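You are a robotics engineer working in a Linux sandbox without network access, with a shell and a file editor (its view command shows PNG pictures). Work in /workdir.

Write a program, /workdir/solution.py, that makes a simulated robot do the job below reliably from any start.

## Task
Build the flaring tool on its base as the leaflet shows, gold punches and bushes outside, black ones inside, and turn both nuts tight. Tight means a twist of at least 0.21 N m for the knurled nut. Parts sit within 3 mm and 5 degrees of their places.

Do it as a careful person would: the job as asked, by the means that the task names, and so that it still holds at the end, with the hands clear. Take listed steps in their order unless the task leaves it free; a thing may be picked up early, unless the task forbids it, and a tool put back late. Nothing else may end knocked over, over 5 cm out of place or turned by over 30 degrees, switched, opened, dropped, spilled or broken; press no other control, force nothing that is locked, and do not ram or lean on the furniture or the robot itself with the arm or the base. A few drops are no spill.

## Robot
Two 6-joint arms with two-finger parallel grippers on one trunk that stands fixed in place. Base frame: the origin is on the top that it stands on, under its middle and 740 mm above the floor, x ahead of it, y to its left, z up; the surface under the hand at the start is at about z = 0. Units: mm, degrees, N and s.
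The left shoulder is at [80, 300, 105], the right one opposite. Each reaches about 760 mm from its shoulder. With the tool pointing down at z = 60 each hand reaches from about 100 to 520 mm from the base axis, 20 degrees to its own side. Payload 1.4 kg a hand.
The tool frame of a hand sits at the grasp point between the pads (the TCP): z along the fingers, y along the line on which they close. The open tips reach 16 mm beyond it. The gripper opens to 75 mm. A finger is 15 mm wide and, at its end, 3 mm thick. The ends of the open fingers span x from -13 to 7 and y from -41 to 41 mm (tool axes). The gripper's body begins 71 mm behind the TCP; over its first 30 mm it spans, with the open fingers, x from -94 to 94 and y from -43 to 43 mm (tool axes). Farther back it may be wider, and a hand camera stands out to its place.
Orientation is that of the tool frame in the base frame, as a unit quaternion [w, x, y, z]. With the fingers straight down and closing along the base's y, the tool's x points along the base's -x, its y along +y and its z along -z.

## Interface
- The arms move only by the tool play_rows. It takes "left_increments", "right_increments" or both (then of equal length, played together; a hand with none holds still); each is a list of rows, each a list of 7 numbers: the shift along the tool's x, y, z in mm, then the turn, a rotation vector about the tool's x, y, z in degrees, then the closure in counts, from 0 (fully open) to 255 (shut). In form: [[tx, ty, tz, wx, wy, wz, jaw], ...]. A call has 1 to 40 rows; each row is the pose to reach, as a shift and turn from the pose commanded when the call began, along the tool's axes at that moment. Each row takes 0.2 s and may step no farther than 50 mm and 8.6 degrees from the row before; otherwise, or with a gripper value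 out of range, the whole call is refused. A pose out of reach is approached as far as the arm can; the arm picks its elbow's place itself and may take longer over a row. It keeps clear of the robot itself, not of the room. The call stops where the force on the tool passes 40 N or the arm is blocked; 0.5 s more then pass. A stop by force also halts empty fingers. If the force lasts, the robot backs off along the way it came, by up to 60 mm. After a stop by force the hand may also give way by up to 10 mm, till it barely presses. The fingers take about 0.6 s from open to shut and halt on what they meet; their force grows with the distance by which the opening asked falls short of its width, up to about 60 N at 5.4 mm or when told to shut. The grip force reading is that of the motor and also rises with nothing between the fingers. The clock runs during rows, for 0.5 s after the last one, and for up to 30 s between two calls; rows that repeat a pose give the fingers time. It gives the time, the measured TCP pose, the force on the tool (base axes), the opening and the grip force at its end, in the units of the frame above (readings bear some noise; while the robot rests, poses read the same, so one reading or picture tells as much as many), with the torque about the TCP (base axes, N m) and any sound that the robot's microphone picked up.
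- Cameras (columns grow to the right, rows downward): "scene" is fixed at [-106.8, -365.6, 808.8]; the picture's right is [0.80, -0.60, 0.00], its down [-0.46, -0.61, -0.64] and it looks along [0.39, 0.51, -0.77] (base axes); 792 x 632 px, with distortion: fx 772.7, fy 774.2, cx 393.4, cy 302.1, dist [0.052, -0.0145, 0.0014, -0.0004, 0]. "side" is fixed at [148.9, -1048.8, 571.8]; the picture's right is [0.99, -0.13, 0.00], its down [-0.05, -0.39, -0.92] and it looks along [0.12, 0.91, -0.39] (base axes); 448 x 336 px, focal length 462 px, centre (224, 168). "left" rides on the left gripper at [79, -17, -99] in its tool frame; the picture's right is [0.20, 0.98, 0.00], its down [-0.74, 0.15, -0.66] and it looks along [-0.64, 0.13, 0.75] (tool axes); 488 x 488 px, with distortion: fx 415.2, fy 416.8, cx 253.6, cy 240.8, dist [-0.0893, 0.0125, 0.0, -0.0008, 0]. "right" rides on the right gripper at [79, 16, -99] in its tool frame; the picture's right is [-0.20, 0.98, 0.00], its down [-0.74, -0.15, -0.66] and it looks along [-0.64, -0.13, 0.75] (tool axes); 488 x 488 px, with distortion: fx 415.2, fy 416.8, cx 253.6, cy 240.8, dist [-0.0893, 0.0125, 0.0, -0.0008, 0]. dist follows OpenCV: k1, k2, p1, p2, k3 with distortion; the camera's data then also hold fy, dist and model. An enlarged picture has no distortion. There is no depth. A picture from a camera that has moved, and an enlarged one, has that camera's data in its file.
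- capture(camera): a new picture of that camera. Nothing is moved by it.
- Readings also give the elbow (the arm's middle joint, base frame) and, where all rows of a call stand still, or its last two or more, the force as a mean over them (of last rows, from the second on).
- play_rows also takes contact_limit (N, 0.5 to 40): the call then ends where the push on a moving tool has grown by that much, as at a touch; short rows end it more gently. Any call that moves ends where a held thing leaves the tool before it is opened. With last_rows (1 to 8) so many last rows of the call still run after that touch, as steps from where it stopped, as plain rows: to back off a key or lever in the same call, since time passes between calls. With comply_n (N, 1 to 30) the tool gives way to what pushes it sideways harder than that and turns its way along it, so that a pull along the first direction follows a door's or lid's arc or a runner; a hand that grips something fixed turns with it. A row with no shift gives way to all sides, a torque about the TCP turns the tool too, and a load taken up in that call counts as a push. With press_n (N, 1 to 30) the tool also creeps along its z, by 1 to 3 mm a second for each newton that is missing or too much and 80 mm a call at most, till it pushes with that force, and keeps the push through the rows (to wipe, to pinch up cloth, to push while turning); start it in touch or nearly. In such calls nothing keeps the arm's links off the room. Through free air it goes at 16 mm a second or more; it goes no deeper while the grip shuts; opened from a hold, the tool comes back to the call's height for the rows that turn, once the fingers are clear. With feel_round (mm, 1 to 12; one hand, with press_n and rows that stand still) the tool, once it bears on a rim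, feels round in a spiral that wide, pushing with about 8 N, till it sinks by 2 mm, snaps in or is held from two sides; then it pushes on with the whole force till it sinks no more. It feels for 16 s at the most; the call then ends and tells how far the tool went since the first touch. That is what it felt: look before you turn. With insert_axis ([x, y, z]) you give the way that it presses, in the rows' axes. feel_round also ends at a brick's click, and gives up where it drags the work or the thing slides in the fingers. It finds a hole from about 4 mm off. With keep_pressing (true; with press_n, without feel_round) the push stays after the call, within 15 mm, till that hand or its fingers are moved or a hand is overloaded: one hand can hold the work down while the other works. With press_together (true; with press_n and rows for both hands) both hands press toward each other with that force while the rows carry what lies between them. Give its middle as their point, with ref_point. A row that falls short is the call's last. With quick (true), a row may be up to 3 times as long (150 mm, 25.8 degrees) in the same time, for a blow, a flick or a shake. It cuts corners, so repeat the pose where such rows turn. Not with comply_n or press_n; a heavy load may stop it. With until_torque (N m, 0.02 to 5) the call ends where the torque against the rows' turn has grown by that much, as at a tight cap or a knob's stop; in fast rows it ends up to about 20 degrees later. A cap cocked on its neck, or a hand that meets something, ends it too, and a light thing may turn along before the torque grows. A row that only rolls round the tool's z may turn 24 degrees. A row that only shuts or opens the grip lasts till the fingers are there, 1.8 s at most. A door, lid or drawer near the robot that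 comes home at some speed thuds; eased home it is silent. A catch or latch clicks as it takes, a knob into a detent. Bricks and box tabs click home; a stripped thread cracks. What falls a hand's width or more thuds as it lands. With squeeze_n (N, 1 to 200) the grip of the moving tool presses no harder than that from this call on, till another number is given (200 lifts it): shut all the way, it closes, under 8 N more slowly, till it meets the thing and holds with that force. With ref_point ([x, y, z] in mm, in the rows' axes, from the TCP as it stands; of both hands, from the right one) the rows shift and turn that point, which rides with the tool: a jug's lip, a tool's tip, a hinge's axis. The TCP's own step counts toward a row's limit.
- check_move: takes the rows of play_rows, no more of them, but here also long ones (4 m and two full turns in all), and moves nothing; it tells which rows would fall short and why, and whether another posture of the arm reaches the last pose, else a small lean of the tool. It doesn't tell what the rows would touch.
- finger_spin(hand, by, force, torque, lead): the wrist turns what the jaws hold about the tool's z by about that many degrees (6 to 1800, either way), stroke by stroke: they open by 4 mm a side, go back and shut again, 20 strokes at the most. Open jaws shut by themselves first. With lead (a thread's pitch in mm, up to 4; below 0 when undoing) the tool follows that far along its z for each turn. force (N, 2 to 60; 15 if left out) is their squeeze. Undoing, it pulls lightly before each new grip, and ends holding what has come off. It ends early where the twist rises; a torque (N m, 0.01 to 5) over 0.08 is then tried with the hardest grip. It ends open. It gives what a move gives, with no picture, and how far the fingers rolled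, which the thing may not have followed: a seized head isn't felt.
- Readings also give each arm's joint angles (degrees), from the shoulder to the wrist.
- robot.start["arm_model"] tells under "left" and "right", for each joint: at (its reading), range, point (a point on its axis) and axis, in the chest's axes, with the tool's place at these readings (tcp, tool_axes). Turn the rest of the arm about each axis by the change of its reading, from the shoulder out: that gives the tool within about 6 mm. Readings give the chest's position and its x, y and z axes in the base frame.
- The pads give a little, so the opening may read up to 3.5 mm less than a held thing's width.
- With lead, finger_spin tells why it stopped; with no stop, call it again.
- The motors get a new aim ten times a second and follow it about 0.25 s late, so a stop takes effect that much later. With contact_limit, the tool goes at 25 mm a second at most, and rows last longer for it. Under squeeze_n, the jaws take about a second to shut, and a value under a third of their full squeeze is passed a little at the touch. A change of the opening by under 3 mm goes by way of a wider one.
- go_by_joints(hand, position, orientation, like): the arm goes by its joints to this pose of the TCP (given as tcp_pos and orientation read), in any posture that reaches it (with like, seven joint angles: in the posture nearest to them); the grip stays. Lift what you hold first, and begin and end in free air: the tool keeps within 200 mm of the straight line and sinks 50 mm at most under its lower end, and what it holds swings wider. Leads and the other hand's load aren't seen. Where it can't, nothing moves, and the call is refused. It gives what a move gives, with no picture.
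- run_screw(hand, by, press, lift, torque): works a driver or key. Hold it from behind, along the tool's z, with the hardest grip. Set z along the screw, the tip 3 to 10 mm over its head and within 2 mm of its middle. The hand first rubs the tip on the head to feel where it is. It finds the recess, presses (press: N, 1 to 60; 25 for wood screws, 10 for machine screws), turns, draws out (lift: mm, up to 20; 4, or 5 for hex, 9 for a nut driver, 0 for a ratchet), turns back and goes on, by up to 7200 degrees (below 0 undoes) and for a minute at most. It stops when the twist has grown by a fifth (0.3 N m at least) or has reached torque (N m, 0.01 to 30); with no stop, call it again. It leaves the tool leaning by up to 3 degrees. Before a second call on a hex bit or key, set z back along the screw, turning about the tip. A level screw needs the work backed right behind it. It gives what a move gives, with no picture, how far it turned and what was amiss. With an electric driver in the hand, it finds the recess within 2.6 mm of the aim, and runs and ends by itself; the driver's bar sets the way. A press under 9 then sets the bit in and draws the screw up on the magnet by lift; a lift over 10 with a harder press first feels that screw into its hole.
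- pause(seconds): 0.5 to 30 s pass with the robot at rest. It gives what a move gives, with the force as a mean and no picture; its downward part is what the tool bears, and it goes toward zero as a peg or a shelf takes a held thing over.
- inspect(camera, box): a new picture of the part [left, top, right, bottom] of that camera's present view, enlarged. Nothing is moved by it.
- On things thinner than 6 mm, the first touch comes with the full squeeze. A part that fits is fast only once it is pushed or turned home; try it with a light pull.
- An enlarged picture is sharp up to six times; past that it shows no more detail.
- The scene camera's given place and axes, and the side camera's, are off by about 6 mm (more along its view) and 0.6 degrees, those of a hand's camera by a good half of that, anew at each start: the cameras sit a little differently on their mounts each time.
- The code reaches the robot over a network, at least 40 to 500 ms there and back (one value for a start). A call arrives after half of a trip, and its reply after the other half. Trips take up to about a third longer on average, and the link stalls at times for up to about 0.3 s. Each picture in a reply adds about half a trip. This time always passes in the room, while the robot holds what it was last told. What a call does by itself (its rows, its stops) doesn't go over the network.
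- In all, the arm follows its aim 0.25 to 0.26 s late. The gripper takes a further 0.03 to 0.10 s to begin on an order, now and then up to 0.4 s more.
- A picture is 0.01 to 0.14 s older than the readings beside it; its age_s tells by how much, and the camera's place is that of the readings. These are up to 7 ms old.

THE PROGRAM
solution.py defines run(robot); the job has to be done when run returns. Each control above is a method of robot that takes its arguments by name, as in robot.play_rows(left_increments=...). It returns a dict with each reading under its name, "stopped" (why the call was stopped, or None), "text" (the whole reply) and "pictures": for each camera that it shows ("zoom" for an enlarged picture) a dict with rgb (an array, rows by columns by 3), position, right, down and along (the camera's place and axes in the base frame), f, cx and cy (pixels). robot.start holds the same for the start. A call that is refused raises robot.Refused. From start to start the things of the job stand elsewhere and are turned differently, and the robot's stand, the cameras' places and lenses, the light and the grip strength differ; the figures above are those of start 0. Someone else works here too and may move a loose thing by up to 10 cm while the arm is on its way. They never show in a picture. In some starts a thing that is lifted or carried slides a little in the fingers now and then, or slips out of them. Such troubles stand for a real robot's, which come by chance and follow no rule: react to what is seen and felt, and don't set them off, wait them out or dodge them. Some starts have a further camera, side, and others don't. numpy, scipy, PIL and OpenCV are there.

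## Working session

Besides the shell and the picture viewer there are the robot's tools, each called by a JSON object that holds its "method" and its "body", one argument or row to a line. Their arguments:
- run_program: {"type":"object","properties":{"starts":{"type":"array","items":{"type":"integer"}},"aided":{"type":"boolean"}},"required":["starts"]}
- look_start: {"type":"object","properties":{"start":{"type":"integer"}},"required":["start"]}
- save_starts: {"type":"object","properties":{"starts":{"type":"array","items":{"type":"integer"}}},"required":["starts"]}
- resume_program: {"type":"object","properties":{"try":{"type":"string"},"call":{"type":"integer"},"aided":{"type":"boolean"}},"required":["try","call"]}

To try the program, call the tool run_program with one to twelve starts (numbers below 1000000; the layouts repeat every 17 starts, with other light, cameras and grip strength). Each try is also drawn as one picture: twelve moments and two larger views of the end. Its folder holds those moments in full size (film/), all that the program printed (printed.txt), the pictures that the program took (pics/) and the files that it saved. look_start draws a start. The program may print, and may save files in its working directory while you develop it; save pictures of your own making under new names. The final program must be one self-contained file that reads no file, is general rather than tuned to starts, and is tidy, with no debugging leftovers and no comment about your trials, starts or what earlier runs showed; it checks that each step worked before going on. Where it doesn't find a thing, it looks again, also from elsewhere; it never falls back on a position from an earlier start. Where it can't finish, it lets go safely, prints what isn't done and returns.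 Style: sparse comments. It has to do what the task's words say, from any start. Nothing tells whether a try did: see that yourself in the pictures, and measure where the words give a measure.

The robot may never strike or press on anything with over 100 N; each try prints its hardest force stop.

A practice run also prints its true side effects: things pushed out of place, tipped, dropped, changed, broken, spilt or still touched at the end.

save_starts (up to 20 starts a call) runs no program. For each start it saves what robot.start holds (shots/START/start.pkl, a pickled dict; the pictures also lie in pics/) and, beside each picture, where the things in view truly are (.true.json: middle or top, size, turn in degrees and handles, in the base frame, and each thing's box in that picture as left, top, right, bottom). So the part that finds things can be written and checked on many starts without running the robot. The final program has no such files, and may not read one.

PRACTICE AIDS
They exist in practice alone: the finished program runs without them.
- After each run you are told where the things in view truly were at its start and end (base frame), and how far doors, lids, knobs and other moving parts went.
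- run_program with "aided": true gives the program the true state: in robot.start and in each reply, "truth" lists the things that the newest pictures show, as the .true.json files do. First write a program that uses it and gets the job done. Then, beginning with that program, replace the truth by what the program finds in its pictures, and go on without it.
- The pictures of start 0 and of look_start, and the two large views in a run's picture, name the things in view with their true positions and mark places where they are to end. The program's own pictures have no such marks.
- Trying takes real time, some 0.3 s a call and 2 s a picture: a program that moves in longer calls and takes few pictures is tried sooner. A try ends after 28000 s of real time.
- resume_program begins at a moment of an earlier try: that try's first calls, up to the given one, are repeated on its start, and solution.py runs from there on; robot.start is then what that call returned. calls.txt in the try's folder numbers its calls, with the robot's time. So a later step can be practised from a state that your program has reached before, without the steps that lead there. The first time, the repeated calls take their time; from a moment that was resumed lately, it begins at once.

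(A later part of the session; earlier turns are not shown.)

```bash
cd /workdir; cat src/k_moves.py src/j_survey.py
```

```text
from j_survey import *


# ---------------------------------------------------------------- planning the moves

class Seat:
    """A part's place on the base. At each gate (a height of its underside) it meets something that it must pass."""

    def __init__(self, shape, x, z, gates, drops=(0,)):
        self.shape, self.T, self.gates, self.drops = shape, shift(x, 0, z), np.array(gates) - z, drops
        self.thing, self.tight = None, False


def assembly_steps():
    def pair(shape, x, *rest):
        return [Seat(shape, s * x, *rest) for s in (-1, 1)]

    def four(shapes, *rest):
        return pair(shapes["black"], INNER, *rest) + pair(shapes["gold"], OUTER, *rest)

    posts = (POST_TOP, 99)
    return [pair(DOWEL, PIN, 6, [22]), [Seat(DIE_PLATE, 0, 22, [46], (0, 4, 8))], four(BUSH, 23, [36], (0, 3, 6)),
            pair(COLLAR, POST, 22, posts, (0, 8, 20)), pair(SPRING, POST, 32, posts, (0, 10)),
            [Seat(PUNCH_PLATE, 0, 70, posts)], four(PUNCH, 54, [84, 72], (0, 3, 6, 10)),
            [Seat(BACKING_PLATE, 0, 94, posts)], pair(NUT, POST, NUT_START, [POST_TOP])]


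NUT_START, NUT_END = 111, 102
PICK_RISE, HOVER, DEAR = 50, 10, 60


def pick_site(bench, arm, thing, G, T):
    room, centre = bench.workspace(arm, thing), Thing(thing.shape, T).centre
    on_base = bench.base.solids()[0].distance(T[:3, 3] * (1, 1, 0)) < 1
    out = centre[:2] - arm.axis[:2]
    return Site(arm, thing.shape, G, T, max(PICK_RISE, on_base * (POST_TOP + HOVER - T[2, 3])), room, 12,
                skews=(0, -10, 10, -20, 20) if lies(thing.shape, T) else (0,),
                screens=[s for s in room if s.distance(centre) < 70], veer=unit(out) * (norm(out) < 135 and not on_base))


def seat_site(bench, arm, thing, G, seat):
    return Site(arm, seat.shape, G, bench.base.T @ seat.T, seat.gates[0] + HOVER, bench.workspace(arm, thing), 8,
                seat.drops, screens=bench.base.solids()[1:])


def spot_site(bench, arm, thing, G, T, drops=(0,)):
    return Site(arm, thing.shape, G, T, PICK_RISE, bench.workspace(arm, thing), 12, drops)


def holds_for(bench, thing):
    """After a setback the costs are shaken, so that another hold gets its turn."""
    G, cost = holds(thing.shape, thing.T[2, 2] > 0.94)
    return G, cost + bench.rng.uniform(0, 5 * min(bench.setbacks, 4), len(cost))


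def plan_direct(bench, thing, seat):
    G, cost = holds_for(bench, thing)
    return best_pair([(pick_site(bench, arm, thing, G, thing.T), seat_site(bench, arm, thing, G, seat))
                      for arm in bench.arms], cost)


def stable_tilts(thing):
    """How a part can be put on the table, the way nearest to its present one first."""
    tilts = [tilt for tilt in resting_tilts(thing.shape) if tilt < 180][:2] if thing.shape.round else [0]
    return tilts if thing.T[2, 2] > 0.94 else tilts[::-1]


def free_spots(bench, thing, tilt, arms, avoid=()):
    """Poses for a part on bare table within reach of these arms, the handiest first."""
    shape = thing.shape
    stances = turn(2, np.arange(0, 360 if tilt else 1 if shape.round else 180, 30)) @ turn(1, tilt)
    stances = shift(z=-apply(stances, shape.hull)[..., 2].min(1)) @ stances @ shift(z=-shape.grip)
    x, y = grid(np.arange(130, 520, 25), np.arange(-450, 451, 25))
    T = (shift(x, y)[:, None] @ stances).reshape(-1, 4, 4) @ shift(z=shape.grip)
    P = apply(T, shape.spheres[::3, :3])
    gap = clearance(P, shape.spheres[::3, 3], bench.room(thing) + list(avoid), 70, -np.inf)
    cost = 70 - gap + bench.rng.uniform(0, 25, len(T))
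    for arm in arms:
        cost += 0.3 * np.maximum(abs(norm(P.mean(1)[:, :2] - arm.axis[:2], axis=1) - 340) - 40, 0)
    order = np.argsort(cost)
    return T[order[((gap > 22) & bench.on_table(P).all(1))[order]]]


def plan_aside(bench, thing, seat=None, avoid=()):
    """A move to bare table; with a seat, to a place from which the part can then be fitted. Gives cost, stop, place."""
    G, cost = holds_for(bench, thing)
    firsts, found = {}, [(np.inf, None, None)]
    for arm in bench.arms:
        site = pick_site(bench, arm, thing, G, thing.T)
        usable = list(itertools.islice(filter(site.best, np.argsort(cost + site.cost.min(1))), 50))
        if usable:
            firsts[arm] = G[usable], cost[usable], pick_site(bench, arm, thing, G[usable], thing.T)
    H, next_cost = holds(thing.shape)
    seats = {arm: seat_site(bench, arm, thing, H, seat) for arm in bench.arms} if seat else {}
    seats = {arm: site for arm, site in seats.items() if np.isfinite(site.cost).any()}
    tries = [zip(itertools.repeat((a, b)), free_spots(bench, thing, stable_tilts(thing)[0], {a, b}, avoid)[:40])
             for a in firsts for b in (seats if seat else [a])]
    for count, ((a, b), T) in enumerate(t for turn_of_all in zip(*tries) for t in turn_of_all):
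        G, cost, site = firsts[a]
        first, stop = best_pair([(site, spot_site(bench, a, thing, G, T))], cost)
        if stop:
            second = best_pair([(pick_site(bench, b, thing, H, T), seats[b])], next_cost)[0] if seat else 0
            found.append((first + second, stop, T))
        if count > 8 and min(f[0] for f in found) < 45 + 2 * count:
            break
    return min(found, key=lambda f: f[0])


def plan_step(bench, seats):
    """The next move towards filling one of these seats: the part, the stop where it is picked and its goal."""
    jobs = [(thing, seat) for seat in seats for thing in bench.loose(seat.shape)]
    direct = []
    for thing, seat in jobs:
        direct.append((*plan_direct(bench, thing, seat), thing, seat))
        if direct[-1][0] < 25:
            break
    cost, stop, thing, goal = min(direct, key=lambda d: d[0])
    if cost < DEAR or (stop and thing.staged):
        return thing, stop, goal
    for part, seat in sorted(dict(jobs).items(), key=lambda job: job[0].staged):
        both, first, T = plan_aside(bench, part, seat)
        if both < cost + 25:
            return part, first, T
    if stop:
        return thing, stop, goal
    crowd = sorted(((min(norm(t.centre - part.centre) for part, _ in jobs) - t.shape.hi[0], t) for t in bench.loose()),
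                   key=lambda c: c[0] + 40 * c[1].staged)
    for gap, thing in crowd[:6]:
        _, stop, T = plan_aside(bench, thing, avoid=solids_of(part for part, _ in jobs))
        if stop:
            return thing, stop, T
    raise Trouble("no arm can take the %s" % seats[0].shape.name)


def awkwardness(bench, T):
    """How badly a base at T suits the arms: one must turn each nut, and the one by the parts block does most."""
    def strain(r, most):
        return np.maximum(r - most, 0) + np.maximum(200 - r, 0)

    posts = apply(T, [(-POST, 0, 0), (POST, 0, 0)])[..., :2]
    main = bench.nearer(bench.board.centre)
    near, far = (norm(posts - arm.axis[:2], axis=-1) for arm in (main, bench.other(main)))
    return ((2 * np.minimum(strain(near, 320), strain(far, 320)) + 0.4 * strain(near, 400)).sum(-1)
            + 0.4 * np.maximum(far.mean(-1) - 440, 0))


def plan_drag(bench):
    """A pull on a post that brings the base nearer: the stop, the base's poses on the way and what is in the way."""
    base, trail = bench.base, 122
    end, bearing, length = grid((0, 180), np.arange(-110, 111, 10), np.arange(30, 331, 20))
    s = length[:, None] * np.linspace(0, 1, 10)
    swing = bearing[:, None] - 2 * np.degrees(np.arctan(np.tan(np.radians(bearing[:, None] / 2)) * np.exp(-s / trail)))
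    hitch = (base.T @ turn(2, end) @ shift(POST))[:, None]
    pulled = hitch @ turn(2, bearing[:, None]) @ shift(s) @ turn(2, -bearing[:, None])
    ways = np.concatenate([pulled @ turn(2, share * swing) for share in (0.6, 1)], 1) @ inv(hitch) @ base.T
    gain = awkwardness(bench, base.T) - awkwardness(bench, ways[:, [9, -1]]).mean(1) - 0.04 * length
    rim = BASE.spheres[(abs(BASE.spheres[:, :2]) > BASE.hi[:2] - 4).any(1)][::2]

    def gaps(T, solids):
        return clearance(apply(T, rim[:, :3]), rim[:, 3], solids, 50, -np.inf)

    loose = [t for t in bench.loose() if t.T[2, 3] < 20]
    fixed = bench.room(*bench.group(base), *loose)
    options = []
    for k in np.flatnonzero(gain > 15):
        room = gaps(ways[k], fixed)
        if room.min() > min(10, room[0] - 0.5):
            blockers = [t for t in loose if gaps(ways[k], t.solids()).min() < min(20, gaps(base.T[None], t.solids())[0] - 0.5)]
            options.append((gain[k] - 0.6 * (50 - room[-1]) - 15 * len(blockers), k, blockers))
    G, cost = holds(GUIDE)
    G, cost = G[1::4], cost[1::4]
    for worth, k, blockers in sorted(options, key=lambda o: -o[0])[:40]:
        around = {arm: bench.workspace(arm, *bench.group(base), *blockers) for arm in bench.arms}
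        pulls = pulled[k] @ inv(hitch[k])
        sites = [Site(arm, GUIDE, G, hitch[k, 0], 75, around[arm] + base.solids()[:1], 16) for arm in bench.arms]
        for site in sites:
            for pull in (pulls[5], pulls[-1], shift(z=75) @ pulls[-1]):
                site.cost += 15 / np.maximum(site.arm.slack(site.arm.solve(pull @ site.tool)), 1e-3)
        for total, site, hold in sorted(((cost[h] + site.cost[h].min(), site, h) for site in sites for h in range(len(G))),
                                        key=lambda c: c[0]):
            stop = total < DEAR and site.best(hold)
            if worth > 0 and stop and stop.cost < DEAR and all(
                    stop.arm.gaps(stop.arm.solve(shift(z=np.arange(0, 76, 15)) @ pulls[j % 10] @ stop.tool),
                                  around[stop.arm] + Thing(BASE, ways[k, j]).solids(), stop.width).min() > 2
                    for j in (0, 3, 6, 9, 16, 19)):
                return stop, pulls[-1], ways[k], blockers
    return None


NUT_HOLD = shift(z=11) @ DOWN @ shift(z=-NUT.grip)


def plan_strokes(bench, centre):
    """The arm that can turn a nut farthest in one stroke, where the stroke begins and how long it is."""
    yaws, options = np.arange(720, 0, -5), []
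    for arm in bench.arms:
        low, high, above = (arm.slack(arm.solve(shift(*centre[:2], z) @ turn(2, yaws) @ inv(NUT_HOLD)))
                            for z in (NUT_END, NUT_START, NUT_START + 18))
        fine = np.minimum(low, high) > 1.2
        options += [(5 * np.cumprod(fine[k + 1:]).sum(), yaws[k], arm) for k in np.flatnonzero(fine & (above > 1.2))]
    span, yaw, arm = max(options, key=lambda o: o[0], default=(0, 0, None))
    return arm, yaw, span
from i_bench import *


# ---------------------------------------------------------------- the first look round

def calibrate(bench):
    """Each arm looks at the base and the board from several sides."""
    calibration = Calibration(bench.arms)
    marks = {thing: calibration.landmark(thing.T) for thing in (bench.base, bench.board)}
    for arm in bench.arms:
        visited, good = [], 0
        bench.park(bench.other(arm))
        while good < 7 and len(visited) < 12:
            for target in [bench.board] * (arm.side > 0 and len(visited) % 3 != 2) + [bench.base]:
                point = target.T[:3, 3] + 30 * UP
                q, eyes, slant = viewpoints(arm, point, (280, 340, 420))
                cost = 3 * np.maximum(slant - 45, 0) + 0.15 * travel(q, arm.q) + 0.1 * norm(eyes - point, axis=1)
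                cost -= np.min([travel(q, v) for v in visited], 0) if visited else 0
                k = first_free(arm, q, cost, bench.airspace(arm), FULL_OPEN)
                if k is not None:
                    break
            else:
                raise Trouble("the %s arm finds no place to look from" % arm.name)
            bench.go(arm, q[k], hold=3)
            if not visited:
                calibration.set_mount(arm, fit_fingertips(arm.look((110, 100, 400, 390))))
            visited.append(q[k])
            view, used = bench.hand_view(arm), False
            for thing in sorted(marks, key=lambda t: t is not target):
                arm.repose(view)
                if thing is target or view.shows(view.project(thing.centre[None]))[0]:
                    group = bench.group(thing)
                    search, spin = (55, 6) if good + used == 0 else (25, 3) if good < 4 else (10, 0)
                    fit = Fit(view, group, (15, 15, 15, 3, 3, 3), bench.room(*group), reach=6 if good < 3 else 4,
                              search=search, tries=spins(view.eye - thing.centre, spin), keep=2)
                    if fit.support > 0.5 and fit.count > 150:
                        calibration.add(view, marks[thing], fit)
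                        calibration.solve()
                        used = True
                        for t, mark in marks.items():
                            bench.relocate(t, calibration.pose(mark))
            good += used
        if good < 3:
            raise Trouble("the %s camera does not see the base" % arm.name)


WANTED = {PUNCH_PLATE: 1, BACKING_PLATE: 1, DIE_PLATE: 1, RACK: 1, DOWEL: 2, COLLAR: 2, SPRING: 2, NUT: 2,
          **{shape: 2 for shape in [*BUSH.values(), *PUNCH.values()]}}


def missing(bench):
    return [shape for shape, count in WANTED.items() if sum(t.shape is shape for t in bench.things) < count]


def table_cells(bench):
    x, y = grid(*(np.arange(lo + 60, hi - 30, 22) for lo, hi in TABLE))
    P = np.stack([x, y, 0 * x], 1)
    P[:, 2] = floor_under(P, [t.solids()[0] for t in bench.things if not t.shape.round and t.shape is not LEAFLET]) + 6
    return P


def sees(bench, view, P):
    return view.shows(view.project(P), 12) & ~hidden(P, view.eye, solids_of(bench.things))


def tiles(bench, view, P):
    """Enlarged parts of the scene picture that cover these points."""
    uv, size = view.project(P), view.size / 3.2
    left = np.ones(len(uv), bool)
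    while left.any():
        corners = np.clip(uv[left][::3] - size / 2, 0, view.size - size)
        holds = ((uv > corners[:, None] + 14 * (corners[:, None] > 0))
                 & (uv < corners[:, None] + size - 14 * (corners[:, None] + size < view.size - 1))).all(2)
        k = (holds & left).sum(1).argmax()
        if not (holds[k] & left).any():
            return
        left &= ~holds[k]
        yield bench.scene_view(np.r_[corners[k], corners[k] + size])


def overview(bench):
    """The scene camera's picture with the arms left out, and enlarged parts of it."""
    P, whole, close = table_cells(bench), None, []
    for _ in range(5):
        bench.unveil(P[bench.on_table(P)])
        view = bench.scene_view()
        seen = sees(bench, view, P)
        whole = view.filled(whole) if whole else view
        bench.widen(whole)
        seen &= bench.on_table(P)
        close += tiles(bench, view, P[seen])
        uv = view.project(P)
        P = P[~seen & ((uv > 12) & (uv < view.size - 13)).all(1) & ~hidden(P, view.eye, solids_of(bench.things) + FIXTURES)]
        if bench.on_table(P).sum() < 15 or seen.sum() < 10:
            break
    return whole, close


def lookouts(bench, whole, close):
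    """Wide views of the table, each with the closer views that go with it: the scene camera's, then the hands'."""
    yield whole, close
    P = table_cells(bench)
    P = P[bench.on_table(P)]
    unseen = ~np.any([sees(bench, view, P) for view in close], 0)
    for _ in range(2):
        while unseen.any():
            busy = np.min([norm(P[unseen] - t.centre, axis=1) for t in bench.things if t.shape is not LEAFLET], 0)
            crowd = (norm(P[unseen][:, None] - P[unseen], axis=2) < 110) @ (1 / (40 + busy) ** 2)
            point = bench.hints.pop(0) if bench.hints else P[unseen][crowd.argmax()]
            unseen &= norm(P - point, axis=1) > 35
            arm = bench.nearer(point)
            if bench.look_from(arm, point, (230, 280, 330)) is not None:
                view = bench.hand_view(arm)
                unseen &= ~(sees(bench, view, P) & (norm(P - view.eye, axis=1) < 380))
                yield view, [view]
        unseen[:] = True


def look_over(bench, thing, spin=6):
    """Places a plate, the base or the parts block by views from two sides; tells whether it is there."""
    loose, group, sights = thing.shape in PLATES, bench.group(thing), []
    C = np.diag(np.square([8 + spin, 8 + spin, *((6, 5, 5) if loose else (2, 0.5, 0.5)), spin]))
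    arm = bench.nearer(thing.centre)
    for search in (24 + spin, 8):
        for arm in (arm, bench.other(arm)):
            sight = bench.look_from(arm, thing.centre, (240, 290, 340), lambda s: 30 * abs(s @ thing.T[:3, 0]) + sum(
                2 * np.maximum(45 - angle(s, earlier), 0) for earlier in sights))
            if sight is not None:
                break
        else:
            break
        view, others = bench.hand_view(arm), bench.room(*group)
        fit = Fit(view, group, C, others, reach=5, search=search, tries=spins(UP, spin * (not sights), 2))
        if fit.support < 0.48 or (loose and not looks_right(view, fit, others, 0.57)):
            break
        bench.relocate(thing, fit.T if loose else flat(*fit.T[:2, 3], 0, heading(fit.T[:2, 0])))
        C = fit.covariance + np.diag(np.square([1.6] * 3 + [0.5] * 3))
        sights.append(sight)
    return bool(sights)


def forget(bench, thing):
    bench.things.remove(thing)
    bench.refuted.append(thing)
    bench.hints.append(thing.centre)


def search(bench, whole, close):
    """Looks round until every part is found."""
    for wide, close in lookouts(bench, whole, close):
        bench.widen(wide)
        for shape in (s for s in missing(bench) if not s.round):
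            worth, thing = find_slab(wide, shape, bench.things)
            if worth > 0.55 and bench.on_table(thing.centre):
                bench.things.append(thing)
                if shape in PLATES and not look_over(bench, thing):
                    bench.things.remove(thing)
        shapes = [s for s in missing(bench) if s.round]
        found = [f for view in close for f in find_pins(copy.copy(view), shapes, bench.things)] if shapes else []
        for worth, thing in sorted(found, key=lambda f: -f[0]):
            known = bench.things + bench.refuted * (wide.arm is None)
            fresh = all(norm(thing.centre - t.centre) > 9 for t in known if t.shape.round)
            if fresh and thing.shape in missing(bench) and bench.on_table(thing.centre):
                if worth > (0.92 if wide.arm else 1.05):
                    bench.things.append(thing)
                elif not wide.arm and all(norm(thing.centre - point) > 30 for point in bench.hints):
                    bench.hints.append(thing.centre)
        log('  missing', [s.name for s in missing(bench)], bench.limits)
        if missing(bench) in ([], [RACK]):
            break
    bench.hints = []


def survey(bench):
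    bench.things, found = [], {}
    whole, close = overview(bench)
    for shape in (BOARD, BASE, LEAFLET):
        worth, thing = find_slab(whole, shape, bench.things)
        if worth > 0.55:
            found[shape] = thing
            bench.things += [thing] + (stocked(thing) if shape is BOARD else [])
    if BASE not in found or BOARD not in found:
        raise Trouble("cannot find the base and the parts block")
    bench.base, bench.board, bench.leaflet = found[BASE], found[BOARD], found.get(LEAFLET)
    for thing in (bench.base, bench.board):
        at = whole.ground(whole.project(thing.centre), thing.centre[2] - thing.T[2, 3])
        bench.relocate(thing, flat(*at[:2], 0, heading(thing.T[:2, 0])))
    bench.screens = [] if bench.leaflet else [box((540, -350, 0), (900, 450, 260))]
    calibrate(bench)
    now = [t for t in bench.things if t.shape is not LEAFLET]
    fit = Fit(whole, now, (10, 10, 10, 0.8, 0.8, 0.8), reach=4, search=30, tries=spins(UP, 1.5))
    bench.scene_pose = inv(fit.move) @ bench.scene_pose
    for view in [whole] + close:
        view.T = bench.scene_pose
    if bench.leaflet:
        bench.leaflet.T = inv(fit.move) @ bench.leaflet.T
        bench.screens = [box((85, -213, 0), (160, 213, 140)).moved(bench.leaflet.T @ inv(LEAFLET_SLANT)),
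                         box((0, -215, -5), (303, 215, 4)).moved(bench.leaflet.T)]
    bench.surveyed = True
    search(bench, whole, close)
```

```bash
cd /workdir; cat src/h_plan.py src/i_bench.py src/e_paths.py
```

```text
from g_find import *


# ---------------------------------------------------------------- choosing holds

STRAIGHT = 20


def holds(shape, upright=True):
    """Poses that a part may have in the tool frame, and a cost for each."""
    if shape.round:
        most = 70 if upright else 135
        lean, depth, offset, roll = grid(np.arange(-most, most + 1, 5), (3, 7, 11, 13), [0], [0])
    else:
        lean, depth, offset, roll = grid(np.arange(-40, 41, 5), (7, 10.5, 13, 14.5), (-30, -15, 0, 15, 30),
                                         (-10, -5, 0, 5, 10))
    G = shift(z=depth) @ turn(1, lean) @ turn(0, roll) @ DOWN @ shift(-offset, 0, -shape.grip)
    return G, 0.4 * depth + 4 * np.maximum(depth - 12, 0) + 0.012 * offset ** 2 + 2.5 * abs(roll) + 0.05 * abs(lean)


def twins(shape, T):
    """Poses in which a part looks the same and the jaws could close on it about level."""
    if not shape.round:
        return T @ turn(2, [0, 180])
    if not lies(shape, T):
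        return T @ turn(2, np.arange(0, 360, 15))
    out = T @ turn(2, heading(T[2, :2]) + (np.arange(-30, 31, 5) + [[0], [180]]).ravel())
    return np.concatenate([out, out @ shift(z=shape.hi[2]) @ DOWN]) if shape in (DOWEL, SPRING, COLLAR) else out


class Site:
    """The ways in which an arm can come straight down to a part at T, or set it there, with each hold.

    The way down starts rise above T; its upper part may veer aside. The jaws may open at any of the heights
    in drops, or close askew by any of the angles in skews, which swings the part into line.
    """

    def __init__(self, arm, shape, G, T, rise, solids, gape, drops=(0,), skews=(0,), screens=(), veer=(0, 0)):
        self.arm, self.width, self.veer, self.stops = arm, min(shape.width + gape, FULL_OPEN), veer, {}
        self.checks = [(solids + Thing(shape, T).solids(), self.width), (solids, shape.width - 2)]
        poses = twins(shape, T)
        self.drop, skew, k = grid(drops, skews, range(len(poses)))
        grip = apply(poses[k.astype(int)], [(0, 0, shape.grip)])[:, 0].T
        self.poses = shift(*grip) @ turn(2, skew) @ shift(*-grip) @ poses[k.astype(int)]
        self.tool = self.poses @ inv(G)[:, None]
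        self.rises = self.drop + (rise - self.drop) * np.array([0, 0.1, 0.25, 0.45, 0.7, 1])[:, None]
        slack = np.minimum(*[arm.slack(arm.solve(self.lift(z) @ self.tool)) for z in self.rises[[0, -1]]])
        tilt = angle(self.tool[..., :3, 2], -UP)
        roll = abs(90 - angle(self.tool[..., :3, 1], UP)) * shape.round
        eyes = (self.lift(rise) @ self.tool @ arm.mount)[..., :3, 3]
        blind = sum(s.blocks(T[:3, 3] + rise * UP, eyes, -4) for s in screens)
        low = (shift(z=self.drop) @ self.tool)[..., 2, :]
        tips = low[..., 3] + TIP * low[..., 2] - 5 * abs(low[..., 0]) - shape.width / 2 * abs(low[..., 1])
        cost = (40 / np.maximum(slack, 1) + 0.05 * tilt + 0.6 * roll + 0.5 * self.drop + 0.25 * abs(skew) + 8 * blind
                + 0.3 * np.maximum(angle(eyes - T[:3, 3] - rise * UP, UP) - 65, 0) + 4 * np.maximum(0.5 - tips, 0))
        for failure in arm.failures:
            d = self.tool - failure
            cost = cost + 30 * np.exp(-(d[..., :3, 3] ** 2).sum(-1) / 150 - (d[..., :3, :3] ** 2).sum((-1, -2)) / 0.4)
        self.cost = np.where((slack > 1.5) & (tips > -1.5), cost, np.inf)

    def lift(self, z):
        return shift(*np.multiply.outer(self.veer, np.maximum(z - STRAIGHT, 0)), z)

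    def best(self, hold, need=0.6):
        if (hold, need) not in self.stops:
            self.stops[hold, need] = None
            order = np.argsort(self.cost[hold])
            for part in np.split(order[np.isfinite(self.cost[hold, order])], [4, 16]):
                for (solids, width), z in itertools.product(self.checks, self.rises):
                    if len(part):
                        q = self.arm.solve(self.lift(z[part]) @ self.tool[hold, part])
                        part = part[(self.arm.gaps(q, solids, width, brush=4) > need) & (self.arm.slack(q) > 1)]
                if len(part):
                    self.stops[hold, need] = Stop(self, hold, part[0])
                    break
        return self.stops[hold, need]


class Stop:
    def __init__(self, site, hold, k):
        self.arm, self.cost, self.width, self.drop = site.arm, site.cost[hold, k], site.width, site.drop[k]
        self.part, self.tool, self.rise = site.poses[k], site.tool[hold, k], site.rises[-1, k]
        self.lift = site.lift(self.rise)


def best_pair(sites, hold_cost):
    """The cheapest hold that serves one of these pairs of sites: its cost, and the stop at the first site."""
    limit, best = np.inf, (np.inf, None)
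    for pick, place in sites:
        bound = hold_cost + pick.cost.min(1) + place.cost.min(1)
        for hold in np.argsort(bound):
            if bound[hold] >= limit:
                break
            if pick.best(hold) and place.best(hold):
                cost = hold_cost[hold] + pick.best(hold).cost + place.best(hold).cost
                if cost < best[0]:
                    limit, best = cost - 2, (cost, pick.best(hold))
    return best
from h_plan import *


# ---------------------------------------------------------------- what is known of the table

FIXTURES = ([rod((0, 0, 0), (0, 0, 110), 58), rod((0, 0, 60), (-170, 0, 560), 30)]
            + [box((20, y - 105, 0), (100, y + 105, 5)) for y in (-300, 300)])
FOLDS = [(-33, 120, 70), (-15, 120, 58), (-35, 110, 80), (5, 88, 80), (22, 70, 80), (38, 45, 80)]


class Bench:
    def __init__(self, robot):
        self.robot = robot
        self.arms = [Arm(robot, "left"), Arm(robot, "right")]
        self.scene_pose = camera_pose(robot.start["pictures"]["scene"])
        self.things, self.base, self.board, self.leaflet = [], None, None, None
        self.screens, self.limits = [box((120, -900, 0), (900, 900, 112))], [680, 520, 520]
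        self.white, self.refuted, self.hints = {}, [], []
        self.rng, self.setbacks, self.surveyed = np.random.default_rng(0), 0, False

    def other(self, arm):
        return self.arms[arm is self.arms[0]]

    def room(self, *but):
        far, left, right = self.limits
        walls = [box((far, -2000, 0), (2000, 2000, 900)), box((-900, left, 0), (2000, 2000, 900)),
                 box((-900, -2000, 0), (2000, -right - 60, 150))]
        return (FIXTURES + walls + self.screens
                + solids_of(t for t in self.things if t not in but and t.on not in self.arms))

    def obstacles(self, arm):
        return self.room() + self.other(arm).solids(30)

    def workspace(self, arm, *but):
        return self.room(*but) + self.other(arm).solids(20, parked=True)

    def airspace(self, arm):
        return self.obstacles(arm) + [BLANKET]

    def group(self, thing):
        return [thing] + [t for t in self.things if t.on is thing]

    def loose(self, shape=None):
        return [t for t in self.things if t.shape in ([shape] if shape else PINS + PLATES) and t.on in (None, self.board)]

    def relocate(self, thing, T):
        move = T @ inv(thing.T)
        for t in self.group(thing):
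            t.T = move @ t.T

    def go(self, arm, q, hold=1):
        stopped = arm.cruise(route(arm, arm.q, q, self.obstacles(arm)), self.obstacles(arm), hold)
        if stopped:
            raise Trouble("the %s arm was stopped: %s" % (arm.name, stopped))
        if arm.held is None:
            arm.resync()

    def park(self, arm):
        if travel(arm.q, arm.rest) > 6:
            self.go(arm, arm.rest)

    def unveil(self, P):
        """Folds both arms so that they hide few of these points from the scene camera."""
        for arm in self.arms:
            read, ranked, solids = arm.read, [], self.room() + self.other(arm).solids(40)
            for yaw, fold in itertools.product(range(-75, 91, 15), FOLDS):
                arm.read = np.array([yaw * arm.side, *fold, 0, 0.0])
                if arm.gaps(arm.read[None], solids, FULL_OPEN)[0] > 10:
                    veiled = hidden(P, self.scene_pose[:3, 3], arm.solids(10)).sum()
                    ranked.append((veiled + 0.03 * travel(arm.read, arm.rest), list(arm.read)))
            arm.read = read
            if ranked and travel(arm.q, min(ranked)[1]) > 6:
                self.go(arm, np.array(min(ranked)[1]))

    def on_table(self, P):
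        """Which points are where a part could be."""
        far, left, right = np.array(self.limits) - 15
        ok = (P[..., 0] < far) & (P[..., 1] < left) & (P[..., 1] > -right)
        for s in FIXTURES:
            ok &= s.distance(P * (1, 1, 0)) > 5
        if self.leaflet:
            x, y, _ = np.moveaxis(apply(LEAFLET_SLANT @ inv(self.leaflet.T), P), -1, 0)
            ok &= (x < 10) | (abs(y) > 220)
        return ok

    def scene_view(self, box=None):
        if box is None:
            picture = self.robot.capture(camera="scene")["pictures"]["scene"]
        else:
            picture = self.robot.inspect(camera="scene", box=[int(v) for v in box])["pictures"]["zoom"]
        view = View(picture, self.scene_pose)
        bodies = [Solid(s.T, s.half + 8, s.rounded) for s in FIXTURES] + self.arms[0].solids(10) + self.arms[1].solids(10)
        view.paint([s.corners() for s in bodies], view.mask)
        return self.tinted(view, "scene", box is None)

    def hand_view(self, arm):
        view = arm.look()
        view.paint([s.corners() for s in FIXTURES + self.other(arm).solids() + arm.solids()[:1]], view.mask)
        return self.tinted(view, arm.name, True)

    def tinted(self, view, camera, whole):
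        """Notes the table's colour in this camera."""
        if whole:
            uv = np.int32(grid(np.arange(4, view.size[0], 6), np.arange(4, view.size[1], 6)).T)
            x, y, _ = view.ground(uv).T
            bare = (view.mask | view.cover(self.things))[uv[:, 1], uv[:, 0]] == 0
            uv = uv[bare & (x > 60) & (x < self.limits[0] - 100) & (y < self.limits[1]) & (-y < self.limits[2] - 100)]
            if len(uv) > 200:
                self.white[camera] = np.median(view.rgb[uv[:, 1], uv[:, 0]], 0)
        view.white = self.white.get(camera, np.median(view.rgb, (0, 1)))
        return view

    def widen(self, view):
        """Moves the walls out as far as bare table is seen."""
        out, table = np.arange(500, 860, 10), colour_map(view, "table")
        for k, across in enumerate((np.arange(-500, 500, 20), np.arange(100, 700, 15), np.arange(100, 700, 15))):
            a, b = np.meshgrid(out * (1, 1, -1)[k], across, indexing="ij")
            seen = sample(view, table, np.stack([a, b, 0 * a] if k == 0 else [b, a, 0 * a], -1)).sum(1) > 6
            self.limits[k] = int(max([self.limits[k], *(out[seen] - 15)]))

    def look_from(self, arm, point, distances, prefer=lambda sight: 0):
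        """Takes an arm to where its camera has a clear view of a point; gives the line of sight, or None."""
        q, eyes, slant = viewpoints(arm, point, distances)
        cost = (2 * np.maximum(slant - 35, 0) + 0.15 * travel(q, arm.q) + prefer(unit(eyes - point))
                + 0.1 * norm(eyes - point, axis=1))
        cost += 100 * np.any([s.blocks(point, eyes) for s in self.room() if s.distance(point) > 8], 0)
        self.park(self.other(arm))
        k = first_free(arm, q, cost, self.airspace(arm), FULL_OPEN)
        if k is not None:
            arm.jaw = 0
            self.go(arm, q[k], hold=3)
            return unit(eyes[k] - point)

    def nearer(self, point):
        return self.arms[int(point[1] < 0)]
from d_arm import *


# ---------------------------------------------------------------- free moves and viewpoints

JOINT_WEIGHT = np.array([1.0, 1.0, 0.8, 0.6, 0.6, 0.5])
# The layer over the table in which parts may lie that have not been seen.
BLANKET = box((30, -900, 0), (900, 900, 42))


def travel(a, b):
    return norm((a - b) * JOINT_WEIGHT, axis=-1)


def path_is_free(arm, way, zones, room):
    """Far from its two ends a path needs more room than the ends themselves have."""
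    q = np.concatenate([np.linspace(a, b, int(travel(a, b) / 1.2) + 2) for a, b in zip(way, way[1:])])
    tcp = arm.links(q)[-1][:, :3, 3]
    growth = 0.12 * norm(tcp[:, None] - tcp[[0, -1]], axis=2) - 0.8
    return all((arm.gaps(q[k::5], solids, arm.width, arm.load) >= np.minimum((ends + growth[k::5]).min(1), room)).all()
               for k in range(min(5, len(q))) for solids, ends in zones)


def route(arm, start, goal, obstacles):
    zones = [(solids, arm.gaps(np.array([start, goal]), solids, arm.width, arm.load)) for solids in (obstacles, [BLANKET])]

    def raised(q, by):
        T = shift(z=by) @ arm.links(q)[-1]
        up = arm.solve(T)
        if arm.slack(up) < 0:
            up = np.clip(up, JOINT_LO + arm.errors[:6], JOINT_HI + arm.errors[:6] - 2)
        return up

    def tucked(q):
        return np.array([q[0], -15, 100, 75, q[4], q[5]])

    leave = [[], [raised(start, 35)], [raised(start, 80)], [raised(start, 130)], [raised(start, 60), tucked(start)]]
    enter = [[], [raised(goal, 35)], [raised(goal, 80)], [raised(goal, 130)], [tucked(goal), raised(goal, 60)]]
    ways = [np.array([start] + a + b + [goal]) for a in leave for b in enter]
    ways.sort(key=lambda w: travel(w[1:], w[:-1]).sum())
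    jitter = np.random.default_rng(0).normal((0, -10, 0, 0, 0, 0), (12, 12, 12, 12, 20, 30), (150, 2, 6))
    detours = [np.array([start, *via, goal]) for via in np.clip(jitter + [start, goal], JOINT_LO + 6, JOINT_HI - 6)]
    for room, options in ((11, ways), (7, ways + detours), (3, ways + detours), (0, ways + detours)):
        for way in options:
            if path_is_free(arm, way, zones, room):
                return way
    raise Trouble("no free path for the %s arm" % arm.name)


def viewpoints(arm, point, distances):
    """Joint angles that show a point above the fingers, and the slant of each line of sight."""
    yaw, pitch, lean, far = grid(np.arange(0, 360, 15), (-30, -15, 0, 15, 30), (-30, -15, 0, 15, 30), distances)
    T = turn(2, yaw) @ DOWN @ turn(1, pitch) @ turn(0, lean)
    at = arm.mount[:3, 3] + far[:, None] * (arm.mount[:3, :3] @ unit(np.array([0, -0.2, 1])))
    T[:, :3, 3] = point - (T[:, :3, :3] @ at[..., None])[..., 0]
    q = arm.solve(T)
    ok = arm.slack(q) > 2
    eyes = (T[ok] @ arm.mount)[:, :3, 3]
    return q[ok], eyes, angle(eyes - point, UP)


def first_free(arm, q, cost, solids, width, need=9.0, load=None):
    order = np.argsort(cost)
    order = order[np.isfinite(cost[order])]
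    for part in np.array_split(order, len(order) // 60 + 1) if len(order) else ():
        free = part[arm.gaps(q[part], solids, width, load) >= need]
        if len(free):
            return free[0]
    return None
```

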